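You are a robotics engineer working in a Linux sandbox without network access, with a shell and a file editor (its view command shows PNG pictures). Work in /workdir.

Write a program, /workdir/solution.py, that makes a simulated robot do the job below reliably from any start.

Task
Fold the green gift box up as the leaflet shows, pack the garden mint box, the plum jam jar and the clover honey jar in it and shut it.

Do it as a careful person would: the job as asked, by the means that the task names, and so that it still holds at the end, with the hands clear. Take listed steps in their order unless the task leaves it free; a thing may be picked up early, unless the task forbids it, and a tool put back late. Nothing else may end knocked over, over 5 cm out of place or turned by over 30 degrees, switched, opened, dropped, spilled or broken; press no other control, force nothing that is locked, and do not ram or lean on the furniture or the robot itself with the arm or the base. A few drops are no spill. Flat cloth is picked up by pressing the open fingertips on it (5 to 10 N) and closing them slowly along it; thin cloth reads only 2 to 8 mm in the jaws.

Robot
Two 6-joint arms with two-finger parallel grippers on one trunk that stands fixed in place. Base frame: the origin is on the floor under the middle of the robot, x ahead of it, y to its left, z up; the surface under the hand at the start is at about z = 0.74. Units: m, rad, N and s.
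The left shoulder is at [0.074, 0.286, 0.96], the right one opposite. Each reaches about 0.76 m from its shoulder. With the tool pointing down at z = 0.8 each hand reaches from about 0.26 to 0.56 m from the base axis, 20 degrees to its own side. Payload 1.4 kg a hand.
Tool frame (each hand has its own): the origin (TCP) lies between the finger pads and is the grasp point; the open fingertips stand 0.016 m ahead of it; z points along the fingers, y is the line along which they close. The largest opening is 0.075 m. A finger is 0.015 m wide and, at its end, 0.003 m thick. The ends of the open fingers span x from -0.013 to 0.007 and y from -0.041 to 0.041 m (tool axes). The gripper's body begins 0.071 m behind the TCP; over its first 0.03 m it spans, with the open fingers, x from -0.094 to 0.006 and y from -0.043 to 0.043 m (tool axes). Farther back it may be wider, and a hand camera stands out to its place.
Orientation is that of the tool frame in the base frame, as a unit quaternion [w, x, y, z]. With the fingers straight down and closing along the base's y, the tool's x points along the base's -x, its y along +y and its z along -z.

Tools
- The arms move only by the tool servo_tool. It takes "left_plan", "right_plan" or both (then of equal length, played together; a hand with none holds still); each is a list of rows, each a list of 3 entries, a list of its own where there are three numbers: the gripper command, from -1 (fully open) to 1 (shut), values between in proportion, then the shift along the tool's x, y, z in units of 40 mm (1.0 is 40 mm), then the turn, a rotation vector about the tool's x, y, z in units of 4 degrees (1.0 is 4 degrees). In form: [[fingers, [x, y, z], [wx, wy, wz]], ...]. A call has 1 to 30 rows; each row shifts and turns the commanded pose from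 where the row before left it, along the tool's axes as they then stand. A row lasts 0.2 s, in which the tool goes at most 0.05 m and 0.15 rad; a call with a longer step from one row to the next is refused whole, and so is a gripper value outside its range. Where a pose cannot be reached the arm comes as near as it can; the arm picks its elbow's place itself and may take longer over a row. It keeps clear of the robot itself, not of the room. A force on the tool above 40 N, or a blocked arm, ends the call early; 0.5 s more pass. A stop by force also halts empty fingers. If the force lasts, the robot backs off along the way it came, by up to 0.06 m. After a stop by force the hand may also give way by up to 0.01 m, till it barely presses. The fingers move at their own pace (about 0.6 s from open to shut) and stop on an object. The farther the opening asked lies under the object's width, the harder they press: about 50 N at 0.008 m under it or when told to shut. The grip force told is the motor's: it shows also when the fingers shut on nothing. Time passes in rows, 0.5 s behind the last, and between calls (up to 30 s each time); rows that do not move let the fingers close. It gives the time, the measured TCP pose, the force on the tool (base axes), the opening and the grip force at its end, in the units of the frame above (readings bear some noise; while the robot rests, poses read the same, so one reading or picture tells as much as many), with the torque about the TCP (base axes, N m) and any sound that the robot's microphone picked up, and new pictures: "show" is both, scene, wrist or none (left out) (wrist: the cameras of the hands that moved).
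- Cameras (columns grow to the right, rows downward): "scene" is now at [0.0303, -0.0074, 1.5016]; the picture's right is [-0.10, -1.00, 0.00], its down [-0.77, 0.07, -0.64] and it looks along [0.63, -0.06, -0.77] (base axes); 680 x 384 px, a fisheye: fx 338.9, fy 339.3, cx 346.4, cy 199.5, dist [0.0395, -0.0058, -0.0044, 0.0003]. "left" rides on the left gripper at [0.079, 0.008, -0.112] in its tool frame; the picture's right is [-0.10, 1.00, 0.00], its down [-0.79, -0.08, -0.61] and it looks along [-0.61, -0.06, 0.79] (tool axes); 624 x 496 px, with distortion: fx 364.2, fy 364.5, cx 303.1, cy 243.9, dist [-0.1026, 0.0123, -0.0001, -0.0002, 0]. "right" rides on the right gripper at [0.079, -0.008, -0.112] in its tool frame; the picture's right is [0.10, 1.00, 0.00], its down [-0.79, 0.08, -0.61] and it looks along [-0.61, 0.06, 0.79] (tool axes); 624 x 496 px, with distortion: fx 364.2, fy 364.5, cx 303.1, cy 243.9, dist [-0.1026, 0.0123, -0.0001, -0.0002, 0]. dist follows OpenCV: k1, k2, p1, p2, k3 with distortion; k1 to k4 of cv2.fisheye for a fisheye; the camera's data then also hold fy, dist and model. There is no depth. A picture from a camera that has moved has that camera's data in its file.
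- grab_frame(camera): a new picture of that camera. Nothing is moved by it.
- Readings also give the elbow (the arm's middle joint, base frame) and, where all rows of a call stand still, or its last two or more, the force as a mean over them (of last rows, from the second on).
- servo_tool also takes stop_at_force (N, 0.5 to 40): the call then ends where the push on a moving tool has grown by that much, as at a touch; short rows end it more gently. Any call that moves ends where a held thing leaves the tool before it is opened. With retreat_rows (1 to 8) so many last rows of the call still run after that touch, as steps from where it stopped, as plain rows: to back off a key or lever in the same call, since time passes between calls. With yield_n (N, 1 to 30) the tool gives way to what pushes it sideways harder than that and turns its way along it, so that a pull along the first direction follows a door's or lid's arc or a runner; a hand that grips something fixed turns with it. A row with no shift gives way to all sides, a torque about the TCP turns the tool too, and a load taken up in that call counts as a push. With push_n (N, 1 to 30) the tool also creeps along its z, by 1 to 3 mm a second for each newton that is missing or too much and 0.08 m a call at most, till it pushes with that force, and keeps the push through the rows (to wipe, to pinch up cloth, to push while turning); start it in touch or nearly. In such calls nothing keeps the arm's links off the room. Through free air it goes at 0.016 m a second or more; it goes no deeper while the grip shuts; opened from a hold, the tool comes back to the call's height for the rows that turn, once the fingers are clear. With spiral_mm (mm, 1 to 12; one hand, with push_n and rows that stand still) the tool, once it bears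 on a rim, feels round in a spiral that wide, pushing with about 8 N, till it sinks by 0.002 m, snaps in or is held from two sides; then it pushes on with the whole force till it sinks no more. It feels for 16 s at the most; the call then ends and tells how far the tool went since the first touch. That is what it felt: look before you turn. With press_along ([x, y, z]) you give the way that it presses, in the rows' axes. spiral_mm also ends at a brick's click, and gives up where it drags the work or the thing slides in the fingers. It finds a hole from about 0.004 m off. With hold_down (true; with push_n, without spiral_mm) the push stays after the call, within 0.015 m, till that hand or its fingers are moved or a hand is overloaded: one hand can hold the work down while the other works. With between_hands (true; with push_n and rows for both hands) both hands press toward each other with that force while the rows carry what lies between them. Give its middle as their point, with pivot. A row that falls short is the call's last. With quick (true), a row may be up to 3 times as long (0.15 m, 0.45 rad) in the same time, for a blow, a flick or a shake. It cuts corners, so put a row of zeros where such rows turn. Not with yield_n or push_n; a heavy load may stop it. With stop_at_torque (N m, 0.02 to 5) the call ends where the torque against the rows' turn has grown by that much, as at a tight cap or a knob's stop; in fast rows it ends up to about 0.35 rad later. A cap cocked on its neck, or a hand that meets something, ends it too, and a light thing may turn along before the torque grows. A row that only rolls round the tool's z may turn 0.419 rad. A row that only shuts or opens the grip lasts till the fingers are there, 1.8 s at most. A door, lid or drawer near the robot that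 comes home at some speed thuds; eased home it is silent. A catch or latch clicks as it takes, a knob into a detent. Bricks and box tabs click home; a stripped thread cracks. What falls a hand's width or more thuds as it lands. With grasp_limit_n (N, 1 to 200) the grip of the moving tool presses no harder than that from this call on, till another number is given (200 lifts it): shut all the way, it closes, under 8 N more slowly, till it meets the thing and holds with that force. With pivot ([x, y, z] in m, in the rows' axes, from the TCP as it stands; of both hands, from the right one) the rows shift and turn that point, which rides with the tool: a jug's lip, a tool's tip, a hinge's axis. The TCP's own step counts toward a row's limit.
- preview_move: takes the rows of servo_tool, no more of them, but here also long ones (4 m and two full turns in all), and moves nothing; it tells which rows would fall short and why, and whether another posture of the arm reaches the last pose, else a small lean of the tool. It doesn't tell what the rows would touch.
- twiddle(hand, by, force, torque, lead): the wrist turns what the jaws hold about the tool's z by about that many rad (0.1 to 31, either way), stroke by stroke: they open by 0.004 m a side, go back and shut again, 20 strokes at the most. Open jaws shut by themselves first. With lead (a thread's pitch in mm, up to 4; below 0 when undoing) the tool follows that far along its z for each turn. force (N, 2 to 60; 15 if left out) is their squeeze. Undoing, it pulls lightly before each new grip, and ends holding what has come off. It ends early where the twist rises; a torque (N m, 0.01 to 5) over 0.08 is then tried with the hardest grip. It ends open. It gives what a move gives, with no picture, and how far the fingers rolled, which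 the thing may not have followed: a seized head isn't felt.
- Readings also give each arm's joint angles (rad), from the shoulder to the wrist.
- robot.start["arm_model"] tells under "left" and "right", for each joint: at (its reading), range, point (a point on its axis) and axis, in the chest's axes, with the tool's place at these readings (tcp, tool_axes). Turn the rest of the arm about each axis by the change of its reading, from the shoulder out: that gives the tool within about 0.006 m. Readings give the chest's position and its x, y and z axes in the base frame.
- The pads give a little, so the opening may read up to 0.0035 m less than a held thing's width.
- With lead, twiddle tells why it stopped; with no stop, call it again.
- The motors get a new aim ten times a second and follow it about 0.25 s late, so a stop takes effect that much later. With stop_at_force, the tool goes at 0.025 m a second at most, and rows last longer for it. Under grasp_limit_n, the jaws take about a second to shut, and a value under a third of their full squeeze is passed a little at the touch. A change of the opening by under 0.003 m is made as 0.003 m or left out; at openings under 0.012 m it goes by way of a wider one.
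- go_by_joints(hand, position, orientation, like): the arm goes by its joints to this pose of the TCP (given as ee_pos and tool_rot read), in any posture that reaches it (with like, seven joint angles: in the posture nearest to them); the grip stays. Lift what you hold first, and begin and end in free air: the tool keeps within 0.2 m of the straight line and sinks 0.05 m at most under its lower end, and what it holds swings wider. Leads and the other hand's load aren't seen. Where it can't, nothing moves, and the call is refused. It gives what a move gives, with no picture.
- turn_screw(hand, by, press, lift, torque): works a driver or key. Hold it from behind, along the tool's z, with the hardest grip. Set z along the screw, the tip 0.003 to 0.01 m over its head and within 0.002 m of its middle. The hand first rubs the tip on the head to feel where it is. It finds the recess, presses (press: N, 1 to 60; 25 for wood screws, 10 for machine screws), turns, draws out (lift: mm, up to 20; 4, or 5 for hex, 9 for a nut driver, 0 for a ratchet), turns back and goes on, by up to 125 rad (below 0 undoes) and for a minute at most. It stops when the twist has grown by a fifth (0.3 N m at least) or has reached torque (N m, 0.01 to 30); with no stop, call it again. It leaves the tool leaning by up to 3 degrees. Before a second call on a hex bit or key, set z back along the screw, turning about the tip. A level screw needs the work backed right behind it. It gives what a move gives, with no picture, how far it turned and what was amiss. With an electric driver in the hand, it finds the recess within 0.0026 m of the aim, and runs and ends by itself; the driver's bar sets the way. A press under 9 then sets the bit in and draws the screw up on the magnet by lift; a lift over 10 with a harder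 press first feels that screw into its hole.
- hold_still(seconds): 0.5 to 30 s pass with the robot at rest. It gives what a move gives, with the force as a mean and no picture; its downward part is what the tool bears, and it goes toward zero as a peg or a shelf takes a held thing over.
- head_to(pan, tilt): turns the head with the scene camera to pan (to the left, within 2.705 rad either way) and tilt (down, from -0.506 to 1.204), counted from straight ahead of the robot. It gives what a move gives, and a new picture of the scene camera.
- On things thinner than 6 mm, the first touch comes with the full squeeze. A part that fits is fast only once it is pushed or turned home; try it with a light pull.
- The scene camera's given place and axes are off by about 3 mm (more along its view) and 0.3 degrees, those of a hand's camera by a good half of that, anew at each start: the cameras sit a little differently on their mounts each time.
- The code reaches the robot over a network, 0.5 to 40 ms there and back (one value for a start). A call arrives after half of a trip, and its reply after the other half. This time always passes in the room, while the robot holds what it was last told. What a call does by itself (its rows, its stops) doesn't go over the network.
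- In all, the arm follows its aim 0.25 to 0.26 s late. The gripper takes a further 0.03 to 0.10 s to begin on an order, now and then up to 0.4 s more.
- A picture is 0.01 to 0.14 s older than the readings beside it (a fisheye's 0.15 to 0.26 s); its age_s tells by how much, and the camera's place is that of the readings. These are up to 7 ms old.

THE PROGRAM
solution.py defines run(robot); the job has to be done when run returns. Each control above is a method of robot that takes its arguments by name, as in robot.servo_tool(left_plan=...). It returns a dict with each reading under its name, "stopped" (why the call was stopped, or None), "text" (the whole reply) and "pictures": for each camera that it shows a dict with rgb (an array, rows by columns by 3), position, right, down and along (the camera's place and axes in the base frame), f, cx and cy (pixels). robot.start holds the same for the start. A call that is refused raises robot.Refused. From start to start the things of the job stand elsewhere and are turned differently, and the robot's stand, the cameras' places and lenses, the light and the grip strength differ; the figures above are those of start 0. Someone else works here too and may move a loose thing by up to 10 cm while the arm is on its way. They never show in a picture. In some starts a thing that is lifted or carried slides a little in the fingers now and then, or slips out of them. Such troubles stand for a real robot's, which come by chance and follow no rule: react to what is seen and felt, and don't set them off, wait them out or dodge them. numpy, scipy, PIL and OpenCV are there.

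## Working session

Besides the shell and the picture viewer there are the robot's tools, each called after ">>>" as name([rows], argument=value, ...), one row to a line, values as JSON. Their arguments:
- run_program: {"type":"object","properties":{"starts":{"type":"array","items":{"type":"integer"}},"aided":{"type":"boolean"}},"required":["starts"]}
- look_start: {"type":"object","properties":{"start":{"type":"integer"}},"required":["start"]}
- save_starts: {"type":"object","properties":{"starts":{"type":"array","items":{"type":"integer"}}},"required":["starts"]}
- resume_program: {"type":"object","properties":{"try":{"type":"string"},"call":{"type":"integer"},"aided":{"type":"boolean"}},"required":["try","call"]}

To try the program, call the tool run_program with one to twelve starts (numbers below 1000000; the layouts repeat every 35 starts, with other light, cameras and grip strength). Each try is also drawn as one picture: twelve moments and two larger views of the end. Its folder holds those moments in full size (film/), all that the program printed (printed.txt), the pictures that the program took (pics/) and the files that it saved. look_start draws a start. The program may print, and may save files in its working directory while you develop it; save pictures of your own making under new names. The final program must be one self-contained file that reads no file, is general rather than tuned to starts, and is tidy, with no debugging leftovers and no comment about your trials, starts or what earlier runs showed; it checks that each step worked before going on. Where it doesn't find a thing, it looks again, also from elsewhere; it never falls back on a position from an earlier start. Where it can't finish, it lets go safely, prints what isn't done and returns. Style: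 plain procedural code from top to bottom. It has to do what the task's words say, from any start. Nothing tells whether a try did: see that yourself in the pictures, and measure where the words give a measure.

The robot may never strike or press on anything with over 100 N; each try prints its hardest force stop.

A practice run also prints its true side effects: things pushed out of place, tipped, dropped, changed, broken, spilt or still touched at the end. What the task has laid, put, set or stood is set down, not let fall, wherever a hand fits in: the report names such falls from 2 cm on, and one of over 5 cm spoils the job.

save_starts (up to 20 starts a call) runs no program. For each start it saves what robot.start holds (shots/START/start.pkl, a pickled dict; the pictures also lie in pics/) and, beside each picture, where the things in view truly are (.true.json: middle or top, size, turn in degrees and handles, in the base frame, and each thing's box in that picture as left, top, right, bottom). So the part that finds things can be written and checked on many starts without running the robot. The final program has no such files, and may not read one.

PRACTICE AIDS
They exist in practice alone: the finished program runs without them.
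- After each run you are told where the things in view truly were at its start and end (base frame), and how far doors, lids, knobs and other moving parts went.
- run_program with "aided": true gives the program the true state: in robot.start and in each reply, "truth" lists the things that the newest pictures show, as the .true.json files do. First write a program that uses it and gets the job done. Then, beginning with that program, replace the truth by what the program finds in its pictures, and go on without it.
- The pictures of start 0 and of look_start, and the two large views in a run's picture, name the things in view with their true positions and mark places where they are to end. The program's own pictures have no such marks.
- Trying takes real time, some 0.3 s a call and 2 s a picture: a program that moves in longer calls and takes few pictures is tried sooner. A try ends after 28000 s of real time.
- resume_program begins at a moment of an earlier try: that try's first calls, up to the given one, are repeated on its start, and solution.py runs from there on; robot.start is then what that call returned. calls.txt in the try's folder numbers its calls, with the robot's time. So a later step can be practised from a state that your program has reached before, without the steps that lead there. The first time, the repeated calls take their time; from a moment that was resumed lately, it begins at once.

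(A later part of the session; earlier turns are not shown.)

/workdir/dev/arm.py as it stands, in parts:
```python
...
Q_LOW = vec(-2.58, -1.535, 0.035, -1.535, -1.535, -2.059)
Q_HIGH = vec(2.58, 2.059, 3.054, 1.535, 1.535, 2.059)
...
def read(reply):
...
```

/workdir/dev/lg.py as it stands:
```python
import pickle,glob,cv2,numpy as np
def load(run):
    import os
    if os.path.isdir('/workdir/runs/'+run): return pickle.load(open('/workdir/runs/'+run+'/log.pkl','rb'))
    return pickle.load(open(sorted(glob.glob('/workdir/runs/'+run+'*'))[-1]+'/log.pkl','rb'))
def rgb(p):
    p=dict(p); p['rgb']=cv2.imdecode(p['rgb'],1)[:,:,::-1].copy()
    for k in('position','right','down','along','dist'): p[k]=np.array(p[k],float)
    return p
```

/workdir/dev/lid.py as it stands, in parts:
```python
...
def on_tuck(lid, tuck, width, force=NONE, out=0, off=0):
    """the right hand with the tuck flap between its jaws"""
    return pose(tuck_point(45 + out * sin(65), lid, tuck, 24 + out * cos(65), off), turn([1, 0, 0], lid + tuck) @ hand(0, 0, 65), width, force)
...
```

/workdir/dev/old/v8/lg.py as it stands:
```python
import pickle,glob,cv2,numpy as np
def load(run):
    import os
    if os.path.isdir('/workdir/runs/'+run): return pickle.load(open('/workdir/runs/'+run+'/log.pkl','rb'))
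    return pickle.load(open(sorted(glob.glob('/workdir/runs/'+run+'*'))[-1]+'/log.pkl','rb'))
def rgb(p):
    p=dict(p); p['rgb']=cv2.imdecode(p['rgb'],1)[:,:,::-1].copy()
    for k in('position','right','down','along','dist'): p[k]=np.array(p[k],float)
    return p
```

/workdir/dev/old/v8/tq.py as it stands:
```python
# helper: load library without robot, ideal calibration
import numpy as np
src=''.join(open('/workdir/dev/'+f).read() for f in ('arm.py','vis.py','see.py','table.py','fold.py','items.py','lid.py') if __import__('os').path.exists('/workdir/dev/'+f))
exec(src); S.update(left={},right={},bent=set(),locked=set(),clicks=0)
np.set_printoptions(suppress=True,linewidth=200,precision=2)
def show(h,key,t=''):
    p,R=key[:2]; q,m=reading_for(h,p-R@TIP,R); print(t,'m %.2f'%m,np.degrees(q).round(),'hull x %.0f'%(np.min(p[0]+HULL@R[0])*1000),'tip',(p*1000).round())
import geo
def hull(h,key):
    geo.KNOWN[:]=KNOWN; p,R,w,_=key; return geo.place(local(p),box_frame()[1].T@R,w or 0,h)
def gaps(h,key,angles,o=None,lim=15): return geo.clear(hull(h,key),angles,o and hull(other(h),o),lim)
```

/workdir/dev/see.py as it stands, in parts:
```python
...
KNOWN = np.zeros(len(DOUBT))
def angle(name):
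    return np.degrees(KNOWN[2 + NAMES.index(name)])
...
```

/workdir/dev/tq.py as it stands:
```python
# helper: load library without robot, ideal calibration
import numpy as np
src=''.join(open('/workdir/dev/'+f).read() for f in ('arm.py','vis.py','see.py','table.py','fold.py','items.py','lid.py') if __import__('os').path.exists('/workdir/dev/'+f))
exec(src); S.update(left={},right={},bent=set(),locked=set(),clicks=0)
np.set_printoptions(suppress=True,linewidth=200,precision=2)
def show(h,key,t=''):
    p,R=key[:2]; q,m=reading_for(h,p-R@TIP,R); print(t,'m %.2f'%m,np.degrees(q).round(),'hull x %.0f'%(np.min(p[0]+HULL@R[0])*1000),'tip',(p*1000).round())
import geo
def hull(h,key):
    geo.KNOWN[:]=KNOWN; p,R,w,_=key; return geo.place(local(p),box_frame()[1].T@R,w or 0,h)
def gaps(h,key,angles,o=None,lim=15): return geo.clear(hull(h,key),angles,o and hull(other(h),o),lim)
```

```bash
cd /workdir/dev && grep -hE "raise_front:1[45] " ../runs/08[0-6]*/out.txt | sed -E 's/.*raise_front:(1.) +r/\1/; s/  */ /g' | paste - - | cut -c1-170; cat > t23.py <<'E'
exec(open('/workdir/dev/tq.py').read())
from lg import load
log=load('086_start28')
for n in (997,):
    KNOWN[:]=log[n][3]['known']; print(KNOWN[:3],angle('lid'),angle('tuck'))
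    for a,b in ((-4,61),(8,62),(18,60),(28,57),(35,53),(20,60)): show('right',on_tuck(a,b,0),'%d %d'%(a,b))
    for a in (65,92): show('right',on_tuck(-2,a,0),'fold %d'%a)
    show('right',on_tuck(20,60,26,out=40,off=6)); show('right',on_tuck(20,52,26,out=80)); show('right',on_tuck(20,40,26,out=100))
print(np.degrees(Q_LOW),np.degrees(Q_HIGH))
E
python3 t23.py; W=120 ./lk 086_start28 1000 1040 "^L|T #|Try"
```

```text
14 [-14.9 -41.9 59.9] err [ 4. -3. -7.] F [-0. -4. -2.] w 60.2 2.1	15 [-11.8 -4.9 35.3] err [ 7. -2. -2.] F [ 7. -10. 16.] w 24.8 0.2
14 [-18. -39.5 61.7] err [ 1. -1. -5.] F [-2. -2. -2.] w 60.2 1.9	15 [-11.4 -6.6 36.9] err [ 8. -2. -5.] F [ 5. -8. 12.] w 26.8 0.7
14 [-15.9 -37.8 61. ] err [ 3. 1. -6.] F [-2. -3. -4.] w 60.2 1.8	15 [-11.6 -5.9 37.2] err [ 8. -2. -5.] F [ 8. -9. 12.] w 27.5 0.1
14 [-15.4 -38. 60.9] err [ 4. 1. -6.] F [-1. -4. -4.] w 60.5 2.1	15 [-10.7 -4.1 38.4] err [ 8. 0. -4.] F [ 3. -8. 11.] w 26.9 0.3
14 [-14.2 -26.8 70.7] err [ 5. 12. 4.] F [-0. -2. -2.] w 59.8 1.2	15 [14.4 4.2 11.1] err [ 34. 8. -31.] F [ 1. -2. 3.] w 26.9 0.2
14 [-15. -27.7 71.6] err [ 4. 11. 4.] F [-1. -1. -3.] w 59.8 1.5	15 [12.5 4.3 11.4] err [ 32. 9. -31.] F [ 2. -3. 5.] w 26.9 0.0
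14 [-14.4 -25.5 72.4] err [ 5. 13. 5.] F [-1. -1. -2.] w 60.2 0.7	15 [15.3 4.2 10.4] err [ 34. 9. -32.] F [ 1. -3. 2.] w 26.9 0.0
14 [-20.4 -41.5 59.1] err [-1. -3. -1.] F [-3. -3. -1.] w 60.4 1.9	15 [-14.8 -9.5 37.7] err [ 4. -1. -2.] F [ 7. -9. 12.] w 26.7 0.6
14 [-17.6 -39. 54.6] err [ 2. -0. -5.] F [-2. -3. -2.] w 60.2 1.9	15 [-13.5 -10.2 35.6] err [ 6. -2. -4.] F [ 6. -9. 13.] w 27.5 0.9
14 [-16.2 -43.2 50.6] err [ 3. -5. -9.] F [-2. -3. -1.] w 60.5 1.5	15 [ -8.8 -25.8 29. ] err [ 10. -18. -11.] F [ 11. -14. 19.] w 29.6 16.2
14 [-15.8 -29.5 65.9] err [3. 9. 6.] F [-0. -2. -1.] w 60.2 0.5	15 [11.5 0.7 8.3] err [ 31. 7. -27.] F [ 2. -4. 7.] w 24.8 0.1
14 [-10.6 -31.7 58.5] err [ 9. 7. -2.] F [-1. -3. -2.] w 60.5 1.1	15 [-3.3 1.5 37.1] err [16. 10. -3.] F [ 6. -9. 13.] w 27.2 0.1
[ 0.41  0.17 -1.55] -3.846457151049603 61.38984580798977
-4 61 m 0.72 [ 42.  29. 118. -47. -30. -63.] hull x 321 tip [460. 125. 932.]
8 62 m 0.42 [ 45.  31. 128. -64. -24. -72.] hull x 283 tip [434. 125. 926.]
18 60 m 0.21 [ 48.  34. 133. -76. -20. -78.] hull x 259 tip [414. 124. 918.]
28 57 m 0.01 [ 51.  39. 135. -87. -17. -83.] hull x 240 tip [395. 124. 908.]
35 53 m -0.09 [ 53.  43. 137. -93. -16. -85.] hull x 228 tip [383. 123. 899.]
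20 60 m 0.16 [ 49.  35. 133. -79. -20. -79.] hull x 255 tip [410. 124. 916.]
fold 65 m 0.59 [ 43.  30. 122. -54. -28. -67.] hull x 309 tip [455. 125. 930.]
fold 92 m 0.09 [ 44.  43. 125. -83. -24. -87.] hull x 298 tip [453. 125. 919.]
 m 0.10 [ 47.  30. 143. -82. -22. -79.] hull x 240 tip [395.  87. 925.]
 m 0.20 [ 43.  19. 151. -76. -26. -74.] hull x 228 tip [380.  51. 930.]
 m 0.44 [ 39.   7. 150. -57. -32. -66.] hull x 235 tip [378.  33. 945.]
[-147.82  -87.95    2.01  -87.95  -87.95 -117.97] [147.82 117.97 174.98  87.95  87.95 117.97]
L #1012 persist:18 413 174 -86 err -2 0 1 310/1,61/10,96/4 lid -3(-1) tuck 58(64) | rfe=90 ri=94 rt=85 ro=90 F=90 rbe=90
L #1016 grip_tuck:4 415 177 -87 err -0 3 0 301/4,54/77 lid 2(-1) tuck 55(60) | rfe=90 ri=94 rt=85 ro=90 F=90 rbe=90 B=89
 T #1028 tip_lid:5 ([0.415, 0.174, 0.741], -86.0, 0) rfe=90 ri=94 rt=85 ro=90 F=90 rbe=90 B=89 lfe=90 rw=93 lo=90 lt=88 
L #1034 tip_lid:9 414 176 -88 err -1 2 -1 279/2,60/32 lid 13(29) tuck 61(64) | rfe=90 ri=94 rt=85 ro=90 F=90 rbe=90 B=89
L #1037 guide_tuck_in:4 414 177 -88 err -1 3 -1 278/3,91/33 | rfe=90 ri=94 rt=85 ro=90 F=90 rbe=90 B=89 lfe=90 rw=93 lo=
```

```bash
cd /workdir/dev && wc -l arm.py vis.py see.py table.py fold.py items.py lid.py main.py dbg.py stages.py && cat arm.py
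```

```text
  273 arm.py
   31 vis.py
  227 see.py
  216 table.py
  453 fold.py
  167 items.py
  152 lid.py
   20 main.py
   91 dbg.py
    1 stages.py
 1631 total
import itertools
import re
import numpy as np
import cv2
from scipy.spatial.transform import Rotation

# ---------------------------------------------------------------- geometry

def turn(axis, degrees):
    return Rotation.from_rotvec(np.radians(degrees) * np.array(axis, float)).as_matrix()
def from_vector(v):
    return cv2.Rodrigues(np.asarray(v, float))[0]
def to_vector(R):
    return Rotation.from_matrix(R).as_rotvec()
def rx(a):
    return np.array([[1, 0, 0], [0, np.cos(a), -np.sin(a)], [0, np.sin(a), np.cos(a)]])
def ry(a):
    return np.array([[np.cos(a), 0, np.sin(a)], [0, 1, 0], [-np.sin(a), 0, np.cos(a)]])
def rz(a):
    return np.array([[np.cos(a), -np.sin(a), 0], [np.sin(a), np.cos(a), 0], [0, 0, 1]])
def cos(degrees):
    return np.cos(np.radians(degrees))
def sin(degrees):
    return np.sin(np.radians(degrees))
def vec(*v):
    return np.array(v, float)

# ---------------------------------------------------------------- arms
SIDE = {'left': 1, 'right': -1}
Q_LOW = vec(-2.58, -1.535, 0.035, -1.535, -1.535, -2.059)
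Q_HIGH = vec(2.58, 2.059, 3.054, 1.535, 1.535, 2.059)
STIFFNESS = vec(80, 80, 80, 20, 10, 10)
FLANGE = vec(0.044, 0, 0.1663)
TIP = vec(0, 0, 0.016)
HULL = np.array([(x, y * s, z) for x, y, z in ((7, 41, 0), (-94, 43, -76), (95, 18, -120), (95, 18, -150), (-74, 20, -215), (-14, 20, -215)) for s in (1, -1)]) / 1000
TABLE = 0.74
UP, NONE = vec(0, 0, 1), vec(0, 0, 0)
S = {}

def shoulder(h):
    return vec(0.06, 0.3 * SIDE[h], 0.96)
def frames(h, q):
    R = rz(q[0])
    points, axes = [shoulder(h)], [R[:, 2]]
    p = points[0] + R @ [0.02, 0, 0]
    for j, link in ((1, [0, 0, 0.264]), (2, [-0.06, 0, 0.245]), (3, [0, 0, 0.074])):
        points.append(p); axes.append(R[:, 1])
        R = R @ ry(q[j]); p = p + R @ link
    points += [p, p]
    axes.append(R[:, 0]); R = R @ rx(q[4]); axes.append(R[:, 2])
    return np.array(points), np.array(axes), R @ rz(q[5])
def fk(h, q):
    points, _, R = frames(h, q)
    return points[5] + R @ FLANGE, R
def ik(h, p, R):
    w = p - R @ FLANGE - shoulder(h)
    q1 = np.arctan2(w[1], w[0])
    M = rz(-q1) @ R
    phi = np.arctan2(M[0, 2], M[2, 2]) % (2 * np.pi)
    r, z = np.hypot(w[0], w[1]) - 0.02 - 0.074 * np.sin(phi), w[2] - 0.074 * np.cos(phi)
    a, b = 0.264, np.hypot(0.06, 0.245)
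    c = (r * r + z * z - a * a - b * b) / (2 * a * b)
    e = np.arccos(np.clip(c, -1, 1))
    q2 = np.arctan2(r, z) - np.arctan2(b * np.sin(e), a + b * np.cos(e))
    q3 = e + np.arctan2(0.06, 0.245)
    q = vec(q1, q2, q3, phi - q2 - q3, np.arcsin(np.clip(-M[1, 2], -1, 1)), np.arctan2(M[1, 0], M[1, 1]))
    return q, min(np.min(q - Q_LOW), np.min(Q_HIGH - q), (1 - c) * 3)
def gravity(h, q):
    P, A, R = frames(h, q)
    centres = np.array([(P[1] + P[2]) / 2, (P[2] + P[3]) / 2, (P[3] + P[5]) / 2, P[5], P[5] + R @ [0.005, 0, 0.09]])
    weights = vec(1.47, 0.98, 0.47, 0.4, 0.55) * 9.81
    torque = np.zeros(6)
    for j in range(1, 6):
        d = weights[j - 1:] @ (centres[j - 1:] - P[j])
        torque[j] = d[0] * A[j, 1] - d[1] * A[j, 0]
    return torque
def joint_error(h, q):
    offset, sag, play = KNOWN[SLOT[h]][12:].reshape(3, 6)
    g = gravity(h, q)
    return offset + sag * g + play * np.tanh(g / 0.1)
def true_pose(h, q):
    shift, twist = KNOWN[SLOT[h]][6:12].reshape(2, 3)
    p, R = fk(h, q + joint_error(h, q))
    Q = from_vector(twist)
    return Q @ (p - shoulder(h)) + shoulder(h) + shift, Q @ R
def reading_for(h, p, R):
    shift, twist = KNOWN[SLOT[h]][6:12].reshape(2, 3)
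    Q = from_vector(twist)
    q, margin = ik(h, Q.T @ (p - shoulder(h) - shift) + shoulder(h), Q.T @ R)
    q = q - joint_error(h, q)
    return q, min(margin + 0.03, np.min(q - Q_LOW), np.min(Q_HIGH - q))
def friction(h, q):
    g = gravity(h, q)[1]
    return vec(0.55, 0.6 + 0.18 * abs(g), 1.39, 0.43, 0.19, 0.16) / STIFFNESS, vec(0, -0.04 * g, -0.19, 0, 0, 0) / STIFFNESS
def read(reply):
    for h in SIDE:
        a, s = reply[h + '_joint angles'], -SIDE[h]
        S[h]['q'] = vec(s * a[0], a[1], a[3], a[4], s * (a[5] - np.pi / 2), s * a[6])
        S[h]['force'] = vec(*reply.get(h + '_mean force', reply[h + '_wrist_force']))
        S[h]['width'] = reply[h + '_width'] * 1000
        S[h]['grip'] = reply[h + '_gripper_force']
    S['clicks'] += sum(line.count('click') for line in reply['text'].split('\n') if line.startswith('heard'))
    return reply
def check(condition, trouble):
    if not condition:
        raise RuntimeError(trouble)

# ---------------------------------------------------------------- poses in the box's frame (mm)
def box_frame():
    return vec(KNOWN[0], KNOWN[1], TABLE), rz(KNOWN[2])
def world(p):
    origin, Q = box_frame()
    return origin + np.asarray(p, float) @ Q.T / 1000
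def local(p):
    origin, Q = box_frame()
    return (np.asarray(p) - origin) @ Q * 1000
def hand(camera, toward=0, lean=0):
    """fingers down, the camera toward one azimuth, then leaned over toward another"""
    return turn([-sin(toward), cos(toward), 0], lean) @ rz(np.radians(camera)) @ np.diag([1.0, -1, -1])
def pose(p, R, width=None, force=(0, 0, 0)):
    Q = box_frame()[1]
    return world(p), Q @ R, width, Q @ vec(*force)
def tip(h):
    p, R = true_pose(h, S[h]['q'])
    return p + R @ TIP, R
def target(h, p, R):
    q, margin = reading_for(h, p - R @ TIP, R)
    check(margin > -0.08, "a place is out of the %s arm's reach" % h)
    return np.clip(q, Q_LOW, Q_HIGH)
def margin_at(h, key):
    return reading_for(h, key[0] - key[1] @ TIP, key[1])[1]
def ease(h, keys):
    """how far these poses keep the arm from its limits and from the trunk; 0.16 is far enough"""
    return min(min(margin_at(h, (p, R)), 0.1 + 4 * (np.min(p[0] + HULL @ R[0]) - 0.195), 0.1 + 4 * (p[0] - 0.24), 0.16) for p, R, *_ in keys)
def easiest(h, choices):
    return max(choices, key=lambda keys: ease(h, keys))

def as_plan(h, rows):
    poses = [fk(h, q) for q in [S[h]['command'], *(q for q, _ in rows)]]
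    return [[float(np.clip(1 - width / 37.5, -1, 1)), (R.T @ (p2 - p) / 0.04).tolist(), (to_vector(R.T @ R2) / np.radians(4)).tolist()]
            for (p, R), (p2, R2), (_, width) in zip(poses, poses[1:], rows)]
def clear_of_trunk(h, rows):
    """shifts the rows that would meet the robot's own body a little outward"""
    for _ in range(6):
        poses = [fk(h, q) for q, _ in rows]
        if min(np.min(p[0] + HULL @ R[0]) for p, R in poses[:30]) > 0.235:
            break
        text = S['robot'].preview_move(**{h + '_plan': as_plan(h, rows[:30])})['text']
        if "robot's body" not in text:
            break
        short = [int(number) - 1 for number in re.search(r'short: rows? ([\d, ]+)', text).group(1).split(',')]
        shifted = [S[h]['command']] + [ik(h, p + [0.005 * (i in short), 0, 0], R)[0] for i, (p, R) in enumerate(poses)]
        rows = [row for a, b, (_, width) in zip(shifted, shifted[1:], rows) for row in steps(h, a, b, width)]
    return rows
def send(plans, **options):
    """plays the rows (joint command and opening) of one hand or both"""
    plans = {h: clear_of_trunk(h, rows) for h, rows in plans.items()}
    n = max(len(rows) for rows in plans.values())
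    plans = {h: rows + rows[-1:] * (n - len(rows)) for h, rows in plans.items()}
    last = {h: (S[h]['command'], S[h]['opening']) for h in SIDE}
    reply = read(S['robot'].servo_tool(**{h + '_plan': as_plan(h, rows[:30]) for h, rows in plans.items()}, **options))
    for h, rows in plans.items():
        S[h]['command'], S[h]['opening'] = rows[:30][-1]
    if reply['stopped'] or 'out of reach' in reply['text']:
        for h in SIDE:
            S[h]['command'] = S[h]['q']
        check('left the tool' in str(reply['stopped']), 'a move was cut short')
        done = min(n - 1, int(re.search(r'row (\d+)', reply['stopped']).group(1)))
        rest = {h: plans[h][done:] if h in plans else [last[h]] for h in SIDE}
        send({h: steps(h, S[h]['q'], *rest[h][0]) + rest[h][1:] for h in SIDE})
    elif n > 30:
        send({h: rows[30:] for h, rows in plans.items()}, **options)
def steps(h, q0, q1, width, pace=1):
    """rows that take the command from q0 to q1, none longer than a row may be"""
    n = 1
    while True:
        qs = [q0 + (q1 - q0) * i / n for i in range(n + 1)]
        ps = [fk(h, q) for q in qs]
        over = max(max(np.linalg.norm(a[0] - b[0]) / 0.047, np.linalg.norm(to_vector(a[1].T @ b[1])) / 0.143) for a, b in zip(ps, ps[1:])) / pace
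        if over <= 1:
            return [(q, width) for q in qs[1:]]
        n = int(np.ceil(n * over))
def command_for(h, point, force):
    """the joint command that holds the present target against friction and gives this push"""
    arm = S[h]
    P, A, R = frames(h, arm['target'])
    point = point + R @ arm.get('contact', np.zeros(3))
    dead, bias = friction(h, arm['target'])
    lead = arm['way'] * dead + bias + arm['trim']
    return np.clip(arm['target'] + lead + np.cross(A, point - P) @ force / STIFFNESS, Q_LOW, Q_HIGH)
def row_counts(h, keys, speed):
    counts = []
    for a, b in zip([S[h]['aim'], *keys], keys):
        turned = np.linalg.norm(to_vector(a[1].T @ b[1]))
        counts.append(int(np.ceil(max(1, np.linalg.norm(b[0] - a[0]) * 5000 / speed, turned / min(0.11, speed / 800), np.linalg.norm(b[3] - a[3]) / 5))))
    return counts
def plan(h, keys, counts, speed):
    arm = S[h]
    p0, R0, w0, F0 = arm['aim']
    command, at, rows = arm['command'], arm['q'].copy(), []
    for (p, R, w, F), n in zip(keys, counts):
        w = w0 if w is None else w
        v = to_vector(R0.T @ R)
        for t in np.arange(1, n + 1) / n:
            point, force = p0 + (p - p0) * t, F0 + (F - F0) * t
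            q = target(h, point, R0 @ from_vector(v * t))
            if force.any():
                arm['way'], at = np.tanh((q - arm['target']) / 0.004), q
                arm['trim'] = arm['trim'] * 0.8
            elif np.abs(q - arm['target']).max() > 1e-4:
                moves = np.abs(q - at) > 0.002
                way = np.where(moves, np.sign(q - at), arm['way'])
                arm['trim'] = np.where(way == arm['way'], arm['trim'] * 0.9, 0)
                arm['way'], at = way, np.where(moves, q, at)
            arm['target'] = q
            new = command_for(h, point, force)
            rows += steps(h, command, new, w if w == 0 else w0 + (w - w0) * t, 1 if speed > 30 else 0.3)
            command = new
        p0, R0, w0, F0 = p, R, w, F
    arm['aim'] = p0, R0, w0, F0
    return rows
def move(h, keys, speed=120, rest=1, **options):
    rows = plan(h, keys, row_counts(h, keys, speed), speed)
    send({h: rows + rows[-1:] * rest}, **options)
def move_both(left, right, speed=120, rest=1, **options):
    """both hands move, and pass their poses together"""
    counts = np.maximum(row_counts('left', left, speed), row_counts('right', right, speed))
    plans = {'left': plan('left', left, counts, speed), 'right': plan('right', right, counts, speed)}
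    send({h: rows + rows[-1:] * rest for h, rows in plans.items()}, **options)
def travel(h, key):
    arm = S[h]
    p, R, w, F = key
    w = arm['opening'] if w is None else w
    q = target(h, p, R)
    arm.update(aim=(p, R, w, F), target=q, way=np.sign(q - arm['q']), trim=np.zeros(6))
    rows = steps(h, arm['command'], command_for(h, p, F), w)
    send({h: rows + rows[-1:]})
def settle(h, within=1.5, tries=3):
    arm = S[h]
    for _ in range(tries):
        if np.linalg.norm(tip(h)[0] - arm['aim'][0]) * 1000 < within or np.linalg.norm(arm['force']) > 20:
            return
        error = arm['target'] - arm['q']
        way = np.where(np.abs(error) > 0.0015, np.sign(error), arm['way'])
        arm['trim'] = np.clip(np.where(way * arm['way'] > 0, arm['trim'] + error, 0), -0.06, 0.06)
        arm['way'] = way
        rows = steps(h, arm['command'], command_for(h, arm['aim'][0], arm['aim'][3]), arm['opening'])
        send({h: rows + rows[-1:]})
def bear(h, newtons):
    """a hand that is in touch presses down till its reading shows that force; gives the push that it took"""
    p, R, w, F = S[h]['aim']
    for _ in range(4):
        missing = newtons - S[h]['force'][2]
        if abs(missing) < 2.5:
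            break
        F = F - [0, 0, np.clip(missing, -12, 14)]
        move(h, [(p, R, w, F)], speed=30, rest=2)
    return -F[2]
def ease_off(h):
    """the hand stays where it is and stops pushing"""
    S[h].update(aim=(*tip(h), S[h]['opening'], NONE), target=S[h]['q'], way=np.zeros(6), trim=np.zeros(6), contact=NONE)
    move(h, [S[h]['aim']], rest=2)
    return S[h]['aim'][:2]
def wait(seconds):
    read(S['robot'].hold_still(seconds=seconds))
def begin(robot):
    S.update(robot=robot, left={}, right={}, bent=set(), locked=set(), clicks=0)
    read(robot.start)
    for h in SIDE:
        picture, (w, *xyz) = robot.start['pictures'][h], robot.start[h + '_tool_rot']
        R = Rotation.from_quat([*xyz, w]).as_matrix()
        S[h]['eye'] = R.T @ (picture['position'] - vec(*robot.start[h + '_ee_pos'])), R.T @ np.c_[picture['right'], picture['down'], picture['along']]
        S[h].update(command=S[h]['q'], target=S[h]['q'], opening=75, way=np.zeros(6), trim=np.zeros(6), aim=(*tip(h), 75, np.zeros(3)))
```

```bash
cd /workdir/dev && cat lid.py main.py
```

```text
# ---------------------------------------------------------------- wings, tuck flap and lid
LID_PLACE = vec(0.415, 0.17, -np.pi / 2)
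def hold_for_lid(h):
    stand_by(h, 40)
    grip_side(h, *((-12, 30) if h == 'right' else (-16, 46)))
    carry(h, LID_PLACE)
def fold_wing(h):
    """shut fingertips sweep the wing in, while the other hand holds the opposite wall"""
    name, most = h + ' wing', 166
    hold_for_lid(other(h))
    for _ in range(3):
        first = angle(name)
        travel(h, on_wing(h, min(first, 60), 22, 0, 100))
        look(h, expect={'lid': 0})
        move(h, [on_wing(h, min(first, 60), 22, 0, 80), on_wing(h, min(first, 60), 22, 0)])
        settle(h, 2.5)
        move(h, [on_wing(h, a) for a in np.linspace(first, most, 12)], speed=70)
        settle(h, 2.5, 2)
        wait(6)
        truth() #DEV
        move(h, [on_wing(h, a, push=0) for a in (140, 115, 95)] + [on_wing(h, 80, 20, 0, 60), on_wing(h, 45, 20, 0, 100)])
        look(h, expect={name: 95})
        if angle(name) > 89:
            break
        most = 173
    check(angle(name) > 85, 'the %s does not stay in' % name)
    stand_by(h)
    release_side(other(h))
    stand_by(other(h))
def fold_wings():
    for h in SIDE:
        persist(fold_wing, h, creases=[[h + ' wing']])
def tuck_point(x, lid, tuck, d, off=0):
    a = lid + tuck
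    return lid_point(x, lid, 114.4) + vec(0, off * cos(a) - d * sin(a), d * cos(a) + off * sin(a))
def on_tuck(lid, tuck, width, force=NONE, out=0, off=0):
    """the right hand with the tuck flap between its jaws"""
    return pose(tuck_point(45 + out * sin(65), lid, tuck, 24 + out * cos(65), off), turn([1, 0, 0], lid + tuck) @ hand(0, 0, 65), width, force)
def above_tuck(tuck, push=0, gap=0):
    """the left hand's shut fingertips on the outside of the upright lid's tuck flap"""
    return finger('left', tuck_point(35, -2, tuck, 42, 2 + gap), hand(-90, -90, 30), 0, [1, 0, 0], vec(0, 0.2 - cos(tuck), -sin(tuck)) * push)
def grip_tuck():
    h, width = 'right', np.interp(angle('tuck'), (0, 60), (50, 32))
    travel(h, pose((190, 40, 250), hand(0, 0, 50), width))
    travel(h, on_tuck(angle('lid'), angle('tuck'), width, out=90))
    look(h, expect={name: angle(name) for name in ('lid', 'tuck')})
    lid, tuck = angle('lid'), angle('tuck')
    move(h, [on_tuck(lid, tuck, width, out=55)])
    settle(h, 2.5)
    move(h, [on_tuck(lid, tuck, width)], speed=70)
    settle(h)
    move(h, [on_tuck(lid, tuck, 0)], rest=5, grasp_limit_n=40)
    check(1 < S[h]['width'] < 8, 'the tuck flap is not in the hand')
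    return lid, tuck
def fold_tuck():
    """the right hand bends the tuck flap level, and the left one pushes it on till it stays well bent"""
    h, (lid, tuck) = 'right', grip_tuck()
    move(h, [on_tuck(lid, tuck, 0, (0, 0, -7))] + [on_tuck(-2, max(a, tuck), 0, (0, 2, -7)) for a in (15, 40, 65, 92)], speed=90)
    travel('left', pose((-170, 0, 230), hand(-90, -90, 30), 0))
    look(expect={'lid': 0, 'tuck': 88})
    move('left', [above_tuck(90, gap=45), above_tuck(90, gap=12)])
    settle('left', 2.5)
    move('left', [above_tuck(90, 4)], speed=40)
    truth() #DEV
    move(h, [on_tuck(-2, 92, 16, off=6)], rest=2, grasp_limit_n=200)
    move(h, [on_tuck(-2, 92, 16, out=30, off=6), on_tuck(-2, 86, 16, out=62), pose((190, 30, 210), hand(0, 0, 55), 40)], speed=70)
    truth() #DEV
    move('left', [above_tuck(a, 5) for a in (98, 107)], speed=40)
    settle('left', 3, 2)
    wait(2)
    truth() #DEV
    move('left', [above_tuck(a, gap=gap) for a, gap in ((95, 0), (70, 5), (60, 30))] + [pose((-170, 0, 230), hand(-90, -90, 30), 0)])
    stand_by('left')
    look(*SIDE, expect={'lid': 2, 'tuck': 60})
    check(angle('tuck') > 45, 'the tuck flap does not stay bent')
def tip_lid():
    """the right hand pulls the lid forward by its tuck flap, which breaks the lid's crease in"""
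    h, (lid, tuck) = 'right', grip_tuck()
    move(h, [on_tuck(lid, tuck, 0, (0, 0, -7))] + [on_tuck(a, b, 0, (0, -f, -g)) for a, b, f, g in ((8, 62, 3, 7), (18, 60, 3, 6), (28, 57, 1, 5), (35, 53, 0, 4))], speed=70)
    settle(h, 3)
    truth() #DEV
    move(h, [on_tuck(20, 60, 0)], rest=0)
    move(h, [on_tuck(20, 60, 26, off=6)], rest=2, grasp_limit_n=200)
    move(h, [on_tuck(20, 60, 26, out=40, off=6), on_tuck(20, 52, 26, out=80), on_tuck(20, 40, 26, out=100)])
    look(h, expect={'lid': 14, 'tuck': 60})
    check(angle('lid') > 5, 'the lid does not stay tipped')
def astride(lid, tuck, roll, width, push=0, draw=0, gap=0):
    """the right hand astride the lid's front crease, its front finger on the tuck flap"""
    a = lid + tuck
    force = vec(0, -cos(a), -sin(a)) * push + vec(0, -sin(a), cos(a)) * draw
    return finger('right', tuck_point(3, lid, tuck, 33, 3 + gap), turn([1, 0, 0], roll) @ hand(0, 0, 50), width, [0, -1, 0], force)
def on_top(lid, roll, width, press=0, gap=0):
    """the same hand with its rear finger on the lid"""
    return finger('right', lid_point(3, lid, 75, 3 + gap), turn([1, 0, 0], roll) @ hand(0, 0, 50), width, [0, 1, 0], -vec(0, cos(lid), sin(lid)) * press)
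def backstop(gap, push=0, out=0):
    """the left hand's shut fingers behind the back wall"""
    return pose((-10 - out, 66 + gap, 36), turn([1, 0, 0], -15) @ hand(180, 180, 25), 0, (0, -push, 0))
def guide_tuck_in():
    """the right hand tips the lid and guides its tuck flap in behind the front wall, while the left one keeps the box from sliding"""
    h, lid, tuck = 'right', angle('lid'), angle('tuck')
    travel(h, pose(tuck_point(130, lid, tuck, 32, 50), hand(0, 0, 55), 44))
    look(h)
    move(h, [astride(lid, tuck, 8, 42, gap=22), astride(lid, tuck, 6, 42, gap=8)])
    settle(h)
    move(h, [astride(max(lid, a), max(tuck, b), 6, 42, push) for a, b, push in ((0, 0, 0), (26, 70, 1), (35, 78, 2))], speed=50)
    settle(h, 2.5, 2)
    travel('left', pose((-190, 50, 90), hand(180, 180, 30), 0))
    look('left', expect={'lid': max(lid, 32), 'tuck': 80})
    move('left', [backstop(14, out=150), backstop(14, out=40), backstop(8)])
    settle('left')
    move('left', [backstop(0)], speed=40)
    for a, b, roll, width, push, draw, back in ((42, 87, 15, 41, 3.5, 0, 1), (48, 99, 25, 40, 5, 1, 3), (54, 111, 30, 40, 6, 3, 4.5),
                                                (61, 113, 30, 40, 6, 5, 5.5), (70, 108, 28, 46, 4.5, 6, 4.5)):
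        move_both([backstop(0, back)], [astride(max(a, lid + 2), b, roll, width, push, draw)], speed=50)
        settle(h, 2.5, 2)
        truth() #DEV
    move_both([backstop(0, 1)], [on_top(76, 14, 54, 7)], speed=40, grasp_limit_n=200)
    move_both([backstop(0)], [on_top(83, 4, 72, 8)], speed=40)
    truth() #DEV
    move('left', [backstop(12), backstop(14, out=150), pose((-190, 50, 110), hand(180, 180, 30), 0)])
def shut_lid():
    h = 'right'
    if angle('lid') < 6:
        if np.abs((LID_PLACE - KNOWN[:3]) / [0.02, 0.03, 0.15]).max() > 1:
            hold_for_lid('left')
            release_side('left')
            stand_by('left')
        tip_lid()
    if angle('lid') < 75:
        guide_tuck_in()
    else:
        travel(h, on_top(angle('lid'), 0, 75, 0, 90))
        look(h)
        move(h, [on_top(angle('lid'), 0, 75, 0, 8)])
    move(h, [on_top(91, 0, 75, 12)], speed=30)
    bear(h, 15)
    wait(8)
    move(h, [on_top(90, 0, 75, 0, 5), on_top(90, 0, 75, 0, 90)])
    park('left')
    travel(h, pose((185, 0, 195), hand(0, 0, 45), 75))
    believe({'lid': 90, 'tuck': 88})
    look(h, anew=[['lid']])
    check(angle('lid') > 86, 'the lid is not shut')
def close_lid():
    persist(fold_tuck, creases=[['lid', 'tuck']])
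    persist(shut_lid, creases=[['lid', 'tuck']])
def tidy_up():
    for h in SIDE:
        park(h)
    if 'tray' in S:
        persist(put_tray_back, hands=['right'])

# ---------------------------------------------------------------- the job
STEPS = (('laying the blank out', lay_out), ('bending the flaps', bend_flaps), ('folding the back ears', fold_back_ears),
         ('raising the front wall', fold_front), ('folding the front ears', fold_front_ears),
         ('raising the back wall and locking the right wall', fold_right_side), ('locking the left wall', fold_left_side),
         ('packing the gifts', pack_all), ('folding the wings', fold_wings), ('shutting the lid', close_lid), ('tidying up', tidy_up))
def run(robot):
    begin(robot)
    for done, (_, step) in enumerate(STEPS):
        try:
            step()
        except (RuntimeError, robot.Refused) as trouble:
            print('Stopped, as %s. Not done: %s.' % (trouble, ', '.join(words for words, _ in STEPS[done:])))
            for h in SIDE:
                try:
                    withdraw(h)
                except (RuntimeError, robot.Refused) as trouble:
                    print('The %s hand could not back off fully, as %s.' % (h, trouble))
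            return
    print('The box is folded, packed and shut.')
```

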